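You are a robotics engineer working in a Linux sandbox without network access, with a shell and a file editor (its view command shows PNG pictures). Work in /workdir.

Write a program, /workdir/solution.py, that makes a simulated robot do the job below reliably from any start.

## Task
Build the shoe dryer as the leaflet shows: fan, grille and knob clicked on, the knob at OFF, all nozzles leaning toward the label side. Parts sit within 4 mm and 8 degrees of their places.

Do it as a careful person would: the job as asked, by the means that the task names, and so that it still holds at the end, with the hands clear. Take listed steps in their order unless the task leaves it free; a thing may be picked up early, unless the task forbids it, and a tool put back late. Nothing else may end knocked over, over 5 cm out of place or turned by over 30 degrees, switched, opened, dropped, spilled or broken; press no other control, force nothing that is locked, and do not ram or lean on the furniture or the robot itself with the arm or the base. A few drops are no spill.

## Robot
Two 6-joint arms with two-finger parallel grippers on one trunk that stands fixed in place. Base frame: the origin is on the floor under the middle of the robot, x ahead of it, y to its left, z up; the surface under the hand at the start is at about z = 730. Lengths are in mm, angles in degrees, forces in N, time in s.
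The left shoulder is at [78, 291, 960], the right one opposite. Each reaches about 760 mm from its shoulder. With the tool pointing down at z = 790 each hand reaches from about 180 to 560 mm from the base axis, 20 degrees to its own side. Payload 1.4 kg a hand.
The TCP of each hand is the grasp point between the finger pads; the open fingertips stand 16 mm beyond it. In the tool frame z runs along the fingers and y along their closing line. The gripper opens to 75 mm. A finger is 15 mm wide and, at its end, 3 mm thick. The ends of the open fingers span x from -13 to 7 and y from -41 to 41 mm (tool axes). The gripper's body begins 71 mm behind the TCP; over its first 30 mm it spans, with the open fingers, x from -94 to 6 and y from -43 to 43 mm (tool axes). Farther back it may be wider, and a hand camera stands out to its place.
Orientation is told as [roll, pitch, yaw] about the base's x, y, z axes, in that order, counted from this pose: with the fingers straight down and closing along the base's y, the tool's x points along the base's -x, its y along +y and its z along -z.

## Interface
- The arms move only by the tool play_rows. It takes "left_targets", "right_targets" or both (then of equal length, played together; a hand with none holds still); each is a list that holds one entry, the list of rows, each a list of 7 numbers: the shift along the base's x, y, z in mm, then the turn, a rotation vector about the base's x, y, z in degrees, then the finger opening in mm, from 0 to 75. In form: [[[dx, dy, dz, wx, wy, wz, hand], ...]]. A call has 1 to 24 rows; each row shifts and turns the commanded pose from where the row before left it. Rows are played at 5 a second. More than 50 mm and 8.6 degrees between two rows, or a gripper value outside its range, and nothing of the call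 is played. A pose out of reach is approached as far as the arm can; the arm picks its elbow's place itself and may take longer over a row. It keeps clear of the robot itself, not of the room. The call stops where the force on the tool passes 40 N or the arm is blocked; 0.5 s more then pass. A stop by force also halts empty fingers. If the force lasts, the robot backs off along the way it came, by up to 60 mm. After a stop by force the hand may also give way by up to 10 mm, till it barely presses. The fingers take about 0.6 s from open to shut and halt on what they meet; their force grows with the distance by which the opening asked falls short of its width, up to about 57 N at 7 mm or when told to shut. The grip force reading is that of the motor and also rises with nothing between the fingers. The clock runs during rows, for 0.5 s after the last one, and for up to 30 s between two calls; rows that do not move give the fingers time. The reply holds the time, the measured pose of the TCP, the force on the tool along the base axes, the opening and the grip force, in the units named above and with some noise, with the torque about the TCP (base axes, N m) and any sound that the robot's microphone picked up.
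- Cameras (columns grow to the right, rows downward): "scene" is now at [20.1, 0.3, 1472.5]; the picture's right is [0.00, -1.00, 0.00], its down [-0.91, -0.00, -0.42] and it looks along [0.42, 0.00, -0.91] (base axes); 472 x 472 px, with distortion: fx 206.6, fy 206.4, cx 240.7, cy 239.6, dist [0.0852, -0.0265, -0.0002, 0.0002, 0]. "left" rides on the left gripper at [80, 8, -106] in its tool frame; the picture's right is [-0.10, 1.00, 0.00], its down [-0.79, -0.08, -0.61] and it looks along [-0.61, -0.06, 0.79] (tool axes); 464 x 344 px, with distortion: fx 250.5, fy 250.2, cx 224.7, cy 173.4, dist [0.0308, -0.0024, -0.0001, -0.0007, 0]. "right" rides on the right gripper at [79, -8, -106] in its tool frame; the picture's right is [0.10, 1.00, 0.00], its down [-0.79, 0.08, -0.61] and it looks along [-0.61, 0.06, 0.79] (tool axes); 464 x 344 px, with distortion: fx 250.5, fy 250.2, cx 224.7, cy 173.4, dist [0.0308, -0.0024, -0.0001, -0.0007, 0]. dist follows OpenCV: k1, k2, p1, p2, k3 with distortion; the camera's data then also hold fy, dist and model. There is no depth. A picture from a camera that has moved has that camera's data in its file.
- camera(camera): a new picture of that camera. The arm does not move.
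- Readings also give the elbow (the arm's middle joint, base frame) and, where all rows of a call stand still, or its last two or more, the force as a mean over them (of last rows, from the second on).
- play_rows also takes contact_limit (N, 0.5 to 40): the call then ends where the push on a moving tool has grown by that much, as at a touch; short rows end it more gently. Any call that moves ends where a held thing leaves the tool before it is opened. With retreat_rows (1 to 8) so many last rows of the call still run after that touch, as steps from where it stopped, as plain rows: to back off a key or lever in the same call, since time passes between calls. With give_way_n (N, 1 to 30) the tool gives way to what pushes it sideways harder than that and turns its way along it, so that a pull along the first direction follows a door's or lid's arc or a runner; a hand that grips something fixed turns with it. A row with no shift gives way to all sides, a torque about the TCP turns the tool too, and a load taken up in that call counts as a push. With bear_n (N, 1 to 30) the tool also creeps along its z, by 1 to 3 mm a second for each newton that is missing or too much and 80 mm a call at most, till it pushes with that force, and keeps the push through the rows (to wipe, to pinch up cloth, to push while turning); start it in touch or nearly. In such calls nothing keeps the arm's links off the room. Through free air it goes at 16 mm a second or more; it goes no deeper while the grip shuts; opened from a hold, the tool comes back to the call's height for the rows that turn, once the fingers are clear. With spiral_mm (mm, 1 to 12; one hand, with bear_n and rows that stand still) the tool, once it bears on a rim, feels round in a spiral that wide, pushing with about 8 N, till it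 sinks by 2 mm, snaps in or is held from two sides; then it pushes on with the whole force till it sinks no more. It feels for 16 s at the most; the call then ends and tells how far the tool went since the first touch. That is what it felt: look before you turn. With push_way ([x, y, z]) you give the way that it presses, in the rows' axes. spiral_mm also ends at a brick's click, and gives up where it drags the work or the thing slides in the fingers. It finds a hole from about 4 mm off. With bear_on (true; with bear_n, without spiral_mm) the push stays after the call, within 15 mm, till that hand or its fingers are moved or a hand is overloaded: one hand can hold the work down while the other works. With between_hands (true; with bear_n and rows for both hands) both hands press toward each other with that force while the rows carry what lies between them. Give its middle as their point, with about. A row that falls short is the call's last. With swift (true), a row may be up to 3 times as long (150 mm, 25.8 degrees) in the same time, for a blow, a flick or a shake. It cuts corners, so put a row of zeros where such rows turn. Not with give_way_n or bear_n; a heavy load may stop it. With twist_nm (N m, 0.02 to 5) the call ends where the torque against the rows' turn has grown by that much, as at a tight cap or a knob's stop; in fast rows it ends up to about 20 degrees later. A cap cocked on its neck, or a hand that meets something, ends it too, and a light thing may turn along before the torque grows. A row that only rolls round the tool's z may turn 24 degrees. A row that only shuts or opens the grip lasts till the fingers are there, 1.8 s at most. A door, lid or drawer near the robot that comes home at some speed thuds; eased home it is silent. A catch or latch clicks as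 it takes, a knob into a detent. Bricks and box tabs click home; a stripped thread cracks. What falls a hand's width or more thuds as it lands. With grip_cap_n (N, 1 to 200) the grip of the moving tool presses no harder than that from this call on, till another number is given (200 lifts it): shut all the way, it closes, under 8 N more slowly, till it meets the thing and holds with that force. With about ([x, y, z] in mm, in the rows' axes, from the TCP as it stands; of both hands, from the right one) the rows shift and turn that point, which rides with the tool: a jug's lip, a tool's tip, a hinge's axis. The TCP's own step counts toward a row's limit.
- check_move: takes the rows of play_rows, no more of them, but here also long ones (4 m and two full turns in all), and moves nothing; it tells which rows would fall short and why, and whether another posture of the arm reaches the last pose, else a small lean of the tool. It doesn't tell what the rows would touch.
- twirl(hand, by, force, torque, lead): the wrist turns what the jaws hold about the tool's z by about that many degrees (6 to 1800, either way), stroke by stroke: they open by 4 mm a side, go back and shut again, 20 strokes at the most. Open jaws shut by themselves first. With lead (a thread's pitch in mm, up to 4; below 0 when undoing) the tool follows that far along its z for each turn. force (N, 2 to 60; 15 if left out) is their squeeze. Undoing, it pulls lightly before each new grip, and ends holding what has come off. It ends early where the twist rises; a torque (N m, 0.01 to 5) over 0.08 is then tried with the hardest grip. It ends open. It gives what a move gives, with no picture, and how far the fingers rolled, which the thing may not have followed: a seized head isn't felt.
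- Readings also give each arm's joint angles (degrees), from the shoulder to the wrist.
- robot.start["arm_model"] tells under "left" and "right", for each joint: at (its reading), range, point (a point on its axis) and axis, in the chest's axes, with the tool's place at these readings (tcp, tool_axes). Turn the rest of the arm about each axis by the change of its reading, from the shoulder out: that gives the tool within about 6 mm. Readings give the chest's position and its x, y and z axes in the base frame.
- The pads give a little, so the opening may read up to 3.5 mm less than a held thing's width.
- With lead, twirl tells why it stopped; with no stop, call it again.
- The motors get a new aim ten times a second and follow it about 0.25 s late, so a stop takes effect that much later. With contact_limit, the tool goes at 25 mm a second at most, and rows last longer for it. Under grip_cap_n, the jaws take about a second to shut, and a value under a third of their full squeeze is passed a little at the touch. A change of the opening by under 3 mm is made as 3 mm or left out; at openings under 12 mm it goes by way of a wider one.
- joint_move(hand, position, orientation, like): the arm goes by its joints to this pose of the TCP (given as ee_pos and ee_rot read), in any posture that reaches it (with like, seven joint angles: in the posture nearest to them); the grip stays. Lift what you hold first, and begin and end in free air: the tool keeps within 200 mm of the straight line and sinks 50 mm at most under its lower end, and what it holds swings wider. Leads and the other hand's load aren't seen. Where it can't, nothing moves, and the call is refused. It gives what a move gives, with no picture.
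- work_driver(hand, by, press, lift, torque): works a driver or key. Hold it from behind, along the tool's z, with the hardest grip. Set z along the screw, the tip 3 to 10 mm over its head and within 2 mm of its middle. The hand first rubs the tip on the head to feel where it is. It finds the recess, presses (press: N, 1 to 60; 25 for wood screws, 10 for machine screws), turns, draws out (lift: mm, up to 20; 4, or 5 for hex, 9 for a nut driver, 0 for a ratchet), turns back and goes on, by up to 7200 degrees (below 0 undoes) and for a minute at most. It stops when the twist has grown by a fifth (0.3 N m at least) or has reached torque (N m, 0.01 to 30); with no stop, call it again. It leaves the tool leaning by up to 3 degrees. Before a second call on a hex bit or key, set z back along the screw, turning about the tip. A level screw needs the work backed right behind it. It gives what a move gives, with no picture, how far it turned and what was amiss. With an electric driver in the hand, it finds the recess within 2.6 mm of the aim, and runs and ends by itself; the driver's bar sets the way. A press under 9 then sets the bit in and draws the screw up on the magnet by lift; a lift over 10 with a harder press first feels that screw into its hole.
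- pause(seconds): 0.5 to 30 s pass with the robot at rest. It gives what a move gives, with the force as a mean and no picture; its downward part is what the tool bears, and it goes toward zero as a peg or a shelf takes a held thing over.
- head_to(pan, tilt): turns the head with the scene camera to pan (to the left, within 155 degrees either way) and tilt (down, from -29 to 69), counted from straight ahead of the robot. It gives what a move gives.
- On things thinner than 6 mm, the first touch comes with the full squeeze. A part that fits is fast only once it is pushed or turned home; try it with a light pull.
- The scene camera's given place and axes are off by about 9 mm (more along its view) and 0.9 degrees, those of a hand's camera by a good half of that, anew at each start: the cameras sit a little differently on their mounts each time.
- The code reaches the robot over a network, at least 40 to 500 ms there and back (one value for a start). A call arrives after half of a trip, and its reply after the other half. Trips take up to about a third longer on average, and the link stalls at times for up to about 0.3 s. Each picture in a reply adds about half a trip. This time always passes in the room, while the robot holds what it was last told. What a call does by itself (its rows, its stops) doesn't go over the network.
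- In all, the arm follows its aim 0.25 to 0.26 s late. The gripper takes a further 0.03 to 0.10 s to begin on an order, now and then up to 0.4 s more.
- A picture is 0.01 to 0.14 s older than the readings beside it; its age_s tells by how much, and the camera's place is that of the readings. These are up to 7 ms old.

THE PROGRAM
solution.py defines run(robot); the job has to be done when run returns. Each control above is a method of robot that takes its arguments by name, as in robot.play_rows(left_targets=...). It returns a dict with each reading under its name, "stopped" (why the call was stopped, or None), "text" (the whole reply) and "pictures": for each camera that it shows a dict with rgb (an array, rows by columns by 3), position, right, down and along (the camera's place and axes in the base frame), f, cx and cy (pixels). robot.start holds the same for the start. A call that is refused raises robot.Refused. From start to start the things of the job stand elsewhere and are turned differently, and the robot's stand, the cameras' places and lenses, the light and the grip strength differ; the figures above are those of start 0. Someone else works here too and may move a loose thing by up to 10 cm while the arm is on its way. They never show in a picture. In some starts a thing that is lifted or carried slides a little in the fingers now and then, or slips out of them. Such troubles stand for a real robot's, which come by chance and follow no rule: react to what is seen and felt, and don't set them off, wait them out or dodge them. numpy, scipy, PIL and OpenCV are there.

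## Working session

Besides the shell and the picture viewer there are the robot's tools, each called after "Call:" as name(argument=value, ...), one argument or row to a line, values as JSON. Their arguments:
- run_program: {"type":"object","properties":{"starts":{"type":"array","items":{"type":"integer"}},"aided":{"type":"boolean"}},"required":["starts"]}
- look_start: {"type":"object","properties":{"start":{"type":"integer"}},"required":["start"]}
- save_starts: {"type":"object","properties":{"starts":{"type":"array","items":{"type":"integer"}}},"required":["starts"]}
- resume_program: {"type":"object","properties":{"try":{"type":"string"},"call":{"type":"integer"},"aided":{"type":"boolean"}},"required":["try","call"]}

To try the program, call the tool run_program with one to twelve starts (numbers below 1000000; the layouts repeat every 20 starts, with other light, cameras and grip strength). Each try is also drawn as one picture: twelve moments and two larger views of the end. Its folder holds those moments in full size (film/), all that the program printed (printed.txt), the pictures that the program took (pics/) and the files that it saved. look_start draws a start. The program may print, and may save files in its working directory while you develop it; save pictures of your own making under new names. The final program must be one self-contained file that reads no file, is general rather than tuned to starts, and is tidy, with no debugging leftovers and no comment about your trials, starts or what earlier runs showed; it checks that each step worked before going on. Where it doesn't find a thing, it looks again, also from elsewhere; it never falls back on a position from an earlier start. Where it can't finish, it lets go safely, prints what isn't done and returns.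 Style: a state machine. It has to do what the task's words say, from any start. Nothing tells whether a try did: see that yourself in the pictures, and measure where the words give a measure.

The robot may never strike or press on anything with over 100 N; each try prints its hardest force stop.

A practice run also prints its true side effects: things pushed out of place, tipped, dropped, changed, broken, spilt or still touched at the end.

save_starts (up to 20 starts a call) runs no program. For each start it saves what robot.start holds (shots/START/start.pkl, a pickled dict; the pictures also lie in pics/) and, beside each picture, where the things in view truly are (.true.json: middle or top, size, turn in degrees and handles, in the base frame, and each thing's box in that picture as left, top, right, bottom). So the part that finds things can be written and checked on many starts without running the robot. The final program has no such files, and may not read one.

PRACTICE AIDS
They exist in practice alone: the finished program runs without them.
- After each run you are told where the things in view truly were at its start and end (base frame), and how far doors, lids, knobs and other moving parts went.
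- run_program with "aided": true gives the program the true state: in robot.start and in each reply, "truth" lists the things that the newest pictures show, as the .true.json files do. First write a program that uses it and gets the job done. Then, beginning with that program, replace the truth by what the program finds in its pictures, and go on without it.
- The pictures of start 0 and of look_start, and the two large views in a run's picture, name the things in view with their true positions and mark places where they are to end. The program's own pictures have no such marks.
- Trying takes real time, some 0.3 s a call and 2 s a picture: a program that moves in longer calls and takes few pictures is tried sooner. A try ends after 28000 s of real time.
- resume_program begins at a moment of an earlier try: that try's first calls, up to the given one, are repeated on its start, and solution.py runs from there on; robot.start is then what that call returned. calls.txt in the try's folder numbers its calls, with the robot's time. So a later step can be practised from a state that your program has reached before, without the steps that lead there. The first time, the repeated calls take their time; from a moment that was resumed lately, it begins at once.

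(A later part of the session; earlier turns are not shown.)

View /workdir/v/a.png

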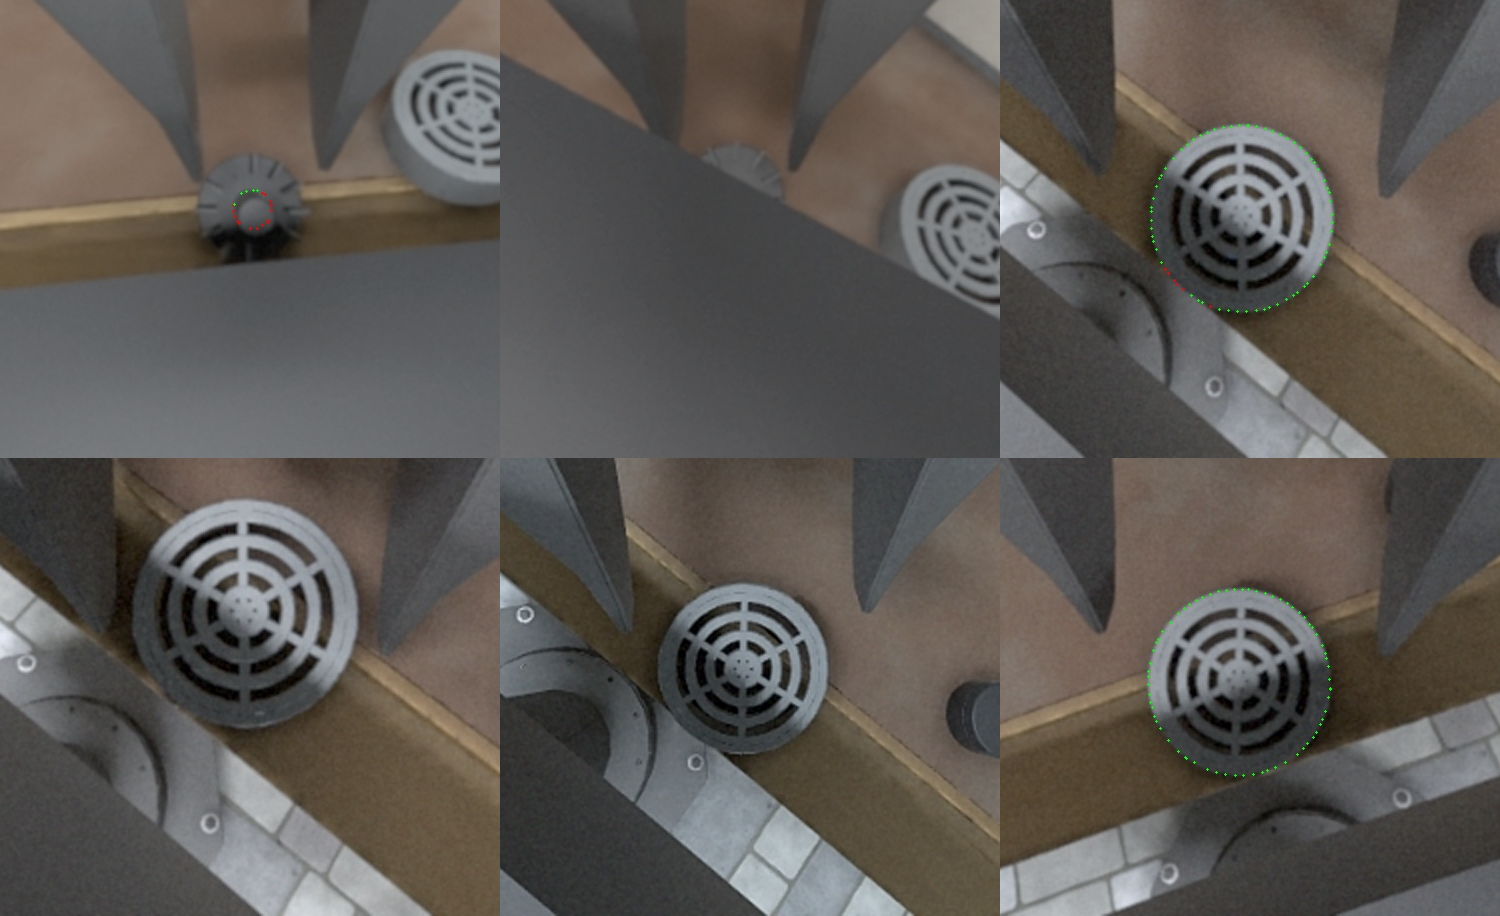

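```bash
cd /workdir; wc -l src/*.py
```

```text
   180 src/a_geometry.py
   132 src/b_mesh.py
   124 src/c_fixtures.py
   274 src/d_vision.py
   221 src/e_rig.py
   263 src/f_parts.py
   143 src/g_world.py
   255 src/h_arm.py
   240 src/i_eyes.py
   190 src/i_find.py
   172 src/j_plan.py
   279 src/k_hands.py
   267 src/l_job.py
   144 src/z_dev.py
  2884 total
```

```bash
cd /workdir; cat src/i_eyes.py
```

```text
# ---------------------------------------------------------------- looking


class Eyes:
    """Takes pictures, masks the robot in them, and keeps the calibration up to date from them."""

    def __init__(self, robot, world, arms, rng):
        self.robot, self.world, self.rig, self.arms, self.rng = robot, world, world.rig, arms, rng
        self.white = {}

    def shoot(self, camera):
        picture = Picture(camera, self.robot.camera(camera=camera)["pictures"][camera])
        picture.postures = {side: arm.joints for side, arm in self.arms.items() if side != camera}
        if camera in SIDE:
            picture.opening = self.arms[camera].width
            picture.joints = inverse(camera, picture.told @ inv(self.rig.told_mount[camera]))
        self.prepare(picture)
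        return picture

    def prepare(self, picture):
        """Gives a picture its best known pose, its mask and its tones."""
        picture.T = self.rig.camera(picture)
        edges = [np.linspace(a, b, 40) for a, b in itertools.combinations(TRUNK.verts, 2)]
        blind = picture.cover(inv(picture.T), [np.vstack(edges)])
        for side, q in picture.postures.items():
            hand = move(self.rig.tool(side, q), [(-30, y, z) for y in (-35, 35) for z in (-15, -70)] + [(-44, 0, -150), (70, 0, -112)])
            blind |= picture.cover_beads(*self.rig.links(side, q)) | picture.cover_beads(hand, np.full(len(hand), 60))
        if picture.camera in SIDE:
            blind |= picture.cover(inv(self.rig.mount[picture.camera]), gripper_pieces(picture.opening), grow=3)
        picture.blind = blind
        if picture.camera in self.white:
            picture.shade(self.white[picture.camera])

    def balance(self, picture):
        """Takes a camera's white from the top of the base."""
        top = box(np.arange(-110, 111, 10), np.arange(-60, 61, 10), [BASE_TOP])
        self.white[picture.camera] = picture.white_at(move(self.rig.place("base"), top))
        picture.shade(self.white[picture.camera])

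    def screens(self, picture, skip=()):
        """The meshes that can hide things in a picture, posed in its camera."""
        back = inv(picture.T)
        found = [(FIXTURES[name].meshes[0], back @ self.rig.place(name)) for name in ("base", "board") if name not in skip]
        return found + [(part.kind.meshes[0], back @ part.T) for part in self.world.parts
                        if part.T is not None and part not in skip]

    def learn(self, picture, names=("base", "board"), more=()):
        """Updates the calibration from the fixtures in a picture; tells for each whether it fitted."""
        self.rig.drift(picture)
        results = {}
        for name in names:
            results[name] = self.rig.observe(picture, name, [*self.screens(picture, [name]), *more], self.rng)
            picture.T = self.rig.camera(picture)
            self.world.carry_fitted()
            if results[name] is not None: picture.notes = getattr(picture, 'notes', []) + [(results[name], *self.rig.note)]  # DEV
        return results

    def fit_loose(self, kind, T, pictures, resting=True):
        """Fits a part near T, as a rule at rest on the ground, to the nearest pictures that show it; returns how well, and its pose."""
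        views = []
        for picture in sorted(pictures, key=lambda picture: norm(picture.T[:3, 3] - T[:3, 3])):
            screens = self.screens(picture)
            if len(views) < 5 and coverage(picture, kind, T, screens)[0] > 0.45:
                views.append((picture, inv(picture.T), screens, 0.8))
        if not views:
            return 0.0, T
        fit = Fit(views, kind.meshes, T, spread_in_room(T, kind.centre, 6, 6, 4, 10, 10, 12), rough=True)
        rest, askew = kind.nearest_rest(fit.T)
        rest = self.world.grounded(kind, rest)
        if askew < 12 and abs(rest[2, 3] - fit.T[2, 3]) < 6:
            flat = Fit(views, kind.meshes, rest, spread_in_room(rest, kind.centre, 3, 3, 0.8, 0.5, 0.5, 6), (3, 2, 2), rough=True)
            fit = flat if flat.quality > fit.quality - 0.05 else fit
        share = np.mean([coverage(picture, kind, fit.T, screens)[1] for picture, _, screens, _ in views])
        likely = self.world.likelihood(kind, fit.T) if resting else 1
        return fit.quality * ramp(share, 0.35, 0.75) * ramp(fit.count, 0, 50) * likely, fit.T

    def refit(self, picture, part, *doubt):
        """Fits a part anew where it should be, within shifts and turns along the room's axes; tells whether it is there."""
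        kind, screens, back = part.kind, self.screens(picture, [part]), inv(picture.T)
        doubt, views = spread_in_room(part.T, kind.centre, *doubt), [(picture, back, screens, 0.01)]
        fit = Fit(views, kind.meshes, part.T, doubt)
        if fit.quality < 0.65:
            start = picture.T @ search_pose(picture, kind.meshes, back @ part.T, 3 * doubt, self.rng)
            fit = max(fit, Fit(views, kind.meshes, start, 3 * doubt, prior=part.T), key=lambda fit: fit.quality)
        there = fit.quality > 0.4 and coverage(picture, kind, fit.T, screens)[1] > 0.55
        print('    refit', kind.name, there, fit.count, round(fit.quality, 2), step_between(part.T, fit.T).round(1), round(fit.matches[0][2], 2), file=LOG)  # DEV
        show(picture, [(kind.meshes, back @ fit.T)], kind.name)  # DEV
        if there:
            part.T = with_line(fit.T, [picture])[0] if kind is KNOB else fit.T
        return there

    def see_hold(self, arm, *doubt, spin=0.0):
        """Fits the held part anew in a picture of its hand; returns that picture, or None if nothing fits.

        The doubt is along and about the tool's axes, the spin about the part's own. A part may also have
        slid down between the pads, or swung; such a pose must be clearly the better one.
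        """
        picture, hold = self.shoot(arm.side), arm.held
        kind, back, masked = hold.part.kind, inv(self.rig.mount[arm.side]), copy.copy(picture)
        own = picture.cover(back @ hold.T, [hull.verts for hull in kind.hulls], grow=4)
        masked.blind = picture.blind | (picture.cover(inv(picture.T) @ self.rig.place("base"), HOLES, grow=2) > own)
        views, pads, down = [(masked, back, (), 0.01)], move(inv(hold.T), (0, 0, 9)), -arm.tool[2, :3] * (1, 0, 1)
        sliding = np.r_[2.0 * down @ hold.T[:3, :3], 0, 0, 0]
        near = spread_in_room(hold.T, pads, *doubt) + spread(0, 0, 0, 0, 0, spin) + np.outer(sliding, sliding)
        fit = Fit(views, kind.meshes, hold.T, near)
        merit, count = fit.merit(kind.meshes[0])
        log = [(round(float(merit)), round(float(count)))]  # DEV
        for enough, margin, slide, turn, tries in ((0.85, 0.06, 0, 1, 0), (0.6, 0.15, 2.5, 9, 24), (0.4, 0.2, 7, 32, 96)):
            if merit < enough * count:
                slid = shifted(hold.first if tries else hold.T, np.arange(0, 14, 2)[:, None] * down)
                wide = near + spread_in_room(hold.T, pads, slide, 0, slide, turn / 8, turn, turn / 8) + spread(0, 0, 0, 0, 0, turn / 2)
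                starts = slid[self.rng.integers(5, size=tries)] @ twist(self.rng.multivariate_normal(np.zeros(6), wide / 2, tries, method="eigh"))
                outlined = [inv(back) @ search_pose(masked, kind.meshes, back @ slid[2], wide, self.rng) for _ in range(tries // 24)]
                fits = [Fit(views, kind.meshes, start, wide, prior=slid[2] if tries else start) for start in (*slid, *starts, *outlined)]
                merits = np.array([other.merit(kind.meshes[0]) for other in fits])
                best = merits[:, 0].argmax()
                log.append((round(float(merits[best, 0])), round(float(merits[best, 1]))))  # DEV
                if merits[best, 0] > merit + 3 + margin * count:
                    fit, (merit, count) = fits[best], merits[best]
        print('    hold', log, step_between(hold.T @ pose(p=pads), fit.T @ pose(p=pads)).round(1), round(fit.matches[0][2], 2), file=LOG)  # DEV
        if merit < 0.08 * count:
            show(picture, [(kind.meshes, back @ fit.T)], 'not held')  # DEV
            return None
        hold.T = fit.T
        if kind is KNOB:
            hold.T = inv(picture.T @ back) @ with_line(picture.T @ back @ fit.T, [picture])[0]
        return picture

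    def miss_parts(self, picture, more=(), loose=True):
        """Loses the parts that a picture should show and does not; the fan cannot be told from its dark well."""
        for part in self.world.parts:
            if part.T is not None and (part.kind is not FAN if part.seat else loose):
                shown, share = coverage(picture, part.kind, part.T, [*self.screens(picture, [part]), *more])
                if shown > 0.6 and share < 0.3 or (part.seat and part.kind is FILTER and shown > 0.2 and share < 0.1):
                    print('  gone', part.kind.name, picture.camera, round(shown, 2), round(share, 2))  # DEV
                    show(picture, [(part.kind.meshes, inv(picture.T) @ part.T)], 'gone')  # DEV
                    part.lose()

    def orient_knob(self, knob, pictures):
        """Finds which end of the knob bears the line, and where it points; an unseen line is on the lower end."""
        ends = sorted((knob.T, knob.T @ pose(rx(180), KNOB.height * UP)), key=lambda T: -T[2, 2])
        for looked_at in (None, *(end for end in ends if end[2, 2] > -0.5)):
            for side in sorted(SIDE, key=lambda side: -SIDE[side] * knob.centre[1]) if looked_at is not None else ():
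                self.arms[OTHER[side]].park()
                if self.arms[side].go_view(knob.centre, (200, 400), lambda _, cameras: norm(cameras[:, :3, 3] - knob.centre) / 10
                                           + angle_between(cameras[:, :3, 3] - knob.centre, looked_at[:3, 2]), (25, 88), [knob, "board"]):
                    pictures = [*pictures, self.shoot(side)]
                    self.learn(pictures[-1])
                    break
            T, contrast = max((with_line(end, pictures) for end in ends), key=lambda reading: reading[1])
            if contrast > LINE_CONTRAST:
                knob.T = T
                return
        knob.T = ends[1]

    def find_base(self, picture):
        """Finds the base anew in a picture of the scene camera, unless it turns out to be where it was."""
        state, doubt = self.rig.state.copy(), self.rig.doubt.copy()
        self.rig.put("base", search_base(picture, self.rig.level))
        self.world.carry_fitted()
        if not self.learn(picture, ["base"])["base"]:
            self.rig.state, self.rig.doubt = state, doubt
            self.world.carry_fitted()

    def scan(self, targets, wanted=3):
        """Near pictures that show each target from several directions."""
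        pictures, ways = [], [[] for _ in targets]

        def novelty(i, eyes):
            return np.min([*(angle_between(eyes - targets[i], way) for way in ways[i]), np.full(len(eyes), 50)], 0)

        def cost(postures, cameras):
            eyes, points = cameras[:, :3, 3], move(inv(cameras), targets)
            x, y = points[..., 0] / points[..., 2], points[..., 1] / points[..., 2]
            worth = ((abs(x) < 0.65) & (abs(y + 0.28) < 0.25) & (points[..., 2] > 0)) * ramp(norm(points), 430, 230)
            gain = sum(worth[:, i] * novelty(i, eyes) * (1 + (i == index)) for i in range(len(targets)) if len(ways[i]) < wanted)
            return 0.05 * norm(postures - arm.joints) - gain

        for index in np.argsort(-targets[:, 1]):
            sides = sorted(SIDE, key=lambda side: -SIDE[side] * targets[index, 1])
            for _ in range(wanted):
                for arm in map(self.arms.get, sides if len(ways[index]) < wanted else ()):
                    self.arms[OTHER[arm.side]].park()
                    if arm.go_view(targets[index], (200, 420), cost, (38, 88), ["board"]):
                        picture = self.shoot(arm.side)
                        self.learn(picture)
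                        self.miss_parts(picture)
                        pictures.append(picture)
                        eye = picture.T[:3, 3]
                        shown = picture.sees(picture.project(targets), 22) & (norm(targets - eye) < 400)
                        for i in np.flatnonzero(shown & ~behind_base(self.rig, eye, targets)):
                            ways[i] += [eye - targets[i]] * int(novelty(i, eye[None])[0] > 18)
                        break
        return pictures

    def find_fixtures(self):
        """Finds the base, the board and the leaflet in a new picture of the scene camera."""
        picture = self.shoot("scene")
        middle = plan_points(self.rig.level + BASE_TOP)[40:150:2, 100:280:2].reshape(-1, 3)
        uv = picture.project(middle)
        colours = picture.sample(picture.image, uv[None])[0][picture.sees(uv)]
        picture.shade(np.median(colours[np.argsort(colours.min(1))[-len(colours) // 20:]], 0))
        self.rig.put("base", search_base(picture, self.rig.level))
        self.balance(picture)
        self.rig.put("board", search_board(picture, self.rig.level))
        self.rig.put("leaflet", search_leaflet(picture, self.rig.level))
        results = self.learn(picture, ("board", "base", "leaflet"))
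        self.world.table = search_table(picture, self.rig.level, self.rig.place("board"))
        return picture, results

    def survey(self, side):
        """Pictures of the base and of this arm's half of the table, from postures that differ widely."""
        arm, pictures = self.arms[side], []
        base, board = self.rig.place("base")[:3, 3], self.rig.place("board")[:3, 3]
        spots = [(-110, 60), (-90, 260), (-60, 440), (130, 420), (170, 200), (20, 250)]
        targets = [base + BASE_TOP * UP] * 3 + [board + [x, y * SIDE[side], 25] for x, y in spots]

        def cost(postures, cameras):
            novelty = [norm((postures - picture.joints) * [1, 1, 1, 1, 1, 0.6]) for picture in pictures]
            return norm(cameras[:, :3, 3] - target) / 6 + 0.1 * abs(postures[:, 5]) - np.min([*novelty, np.full(len(cameras), 55)], 0)

        for target in targets:
            if not arm.go_view(target, (220, 460), cost, (40, 88), skip=["base", "board"]):
                continue
            picture = self.shoot(side)
            if not pictures:
                self.balance(picture)
                if not self.rig.fit_mount(side, [picture], self.rng):
                    continue
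                self.prepare(picture)
            self.learn(picture)
            pictures.append(picture)
        return pictures

    def review(self, pictures):
        """Goes through the survey's pictures once more, now that the estimates are close."""
        for picture in pictures:
            self.rig.last_joints = {side: np.full(6, 1e3) for side in SIDE}
            self.prepare(picture)
            self.learn(picture, ("board", "base", "leaflet") if picture.camera == "scene" else ("base", "board"))
```

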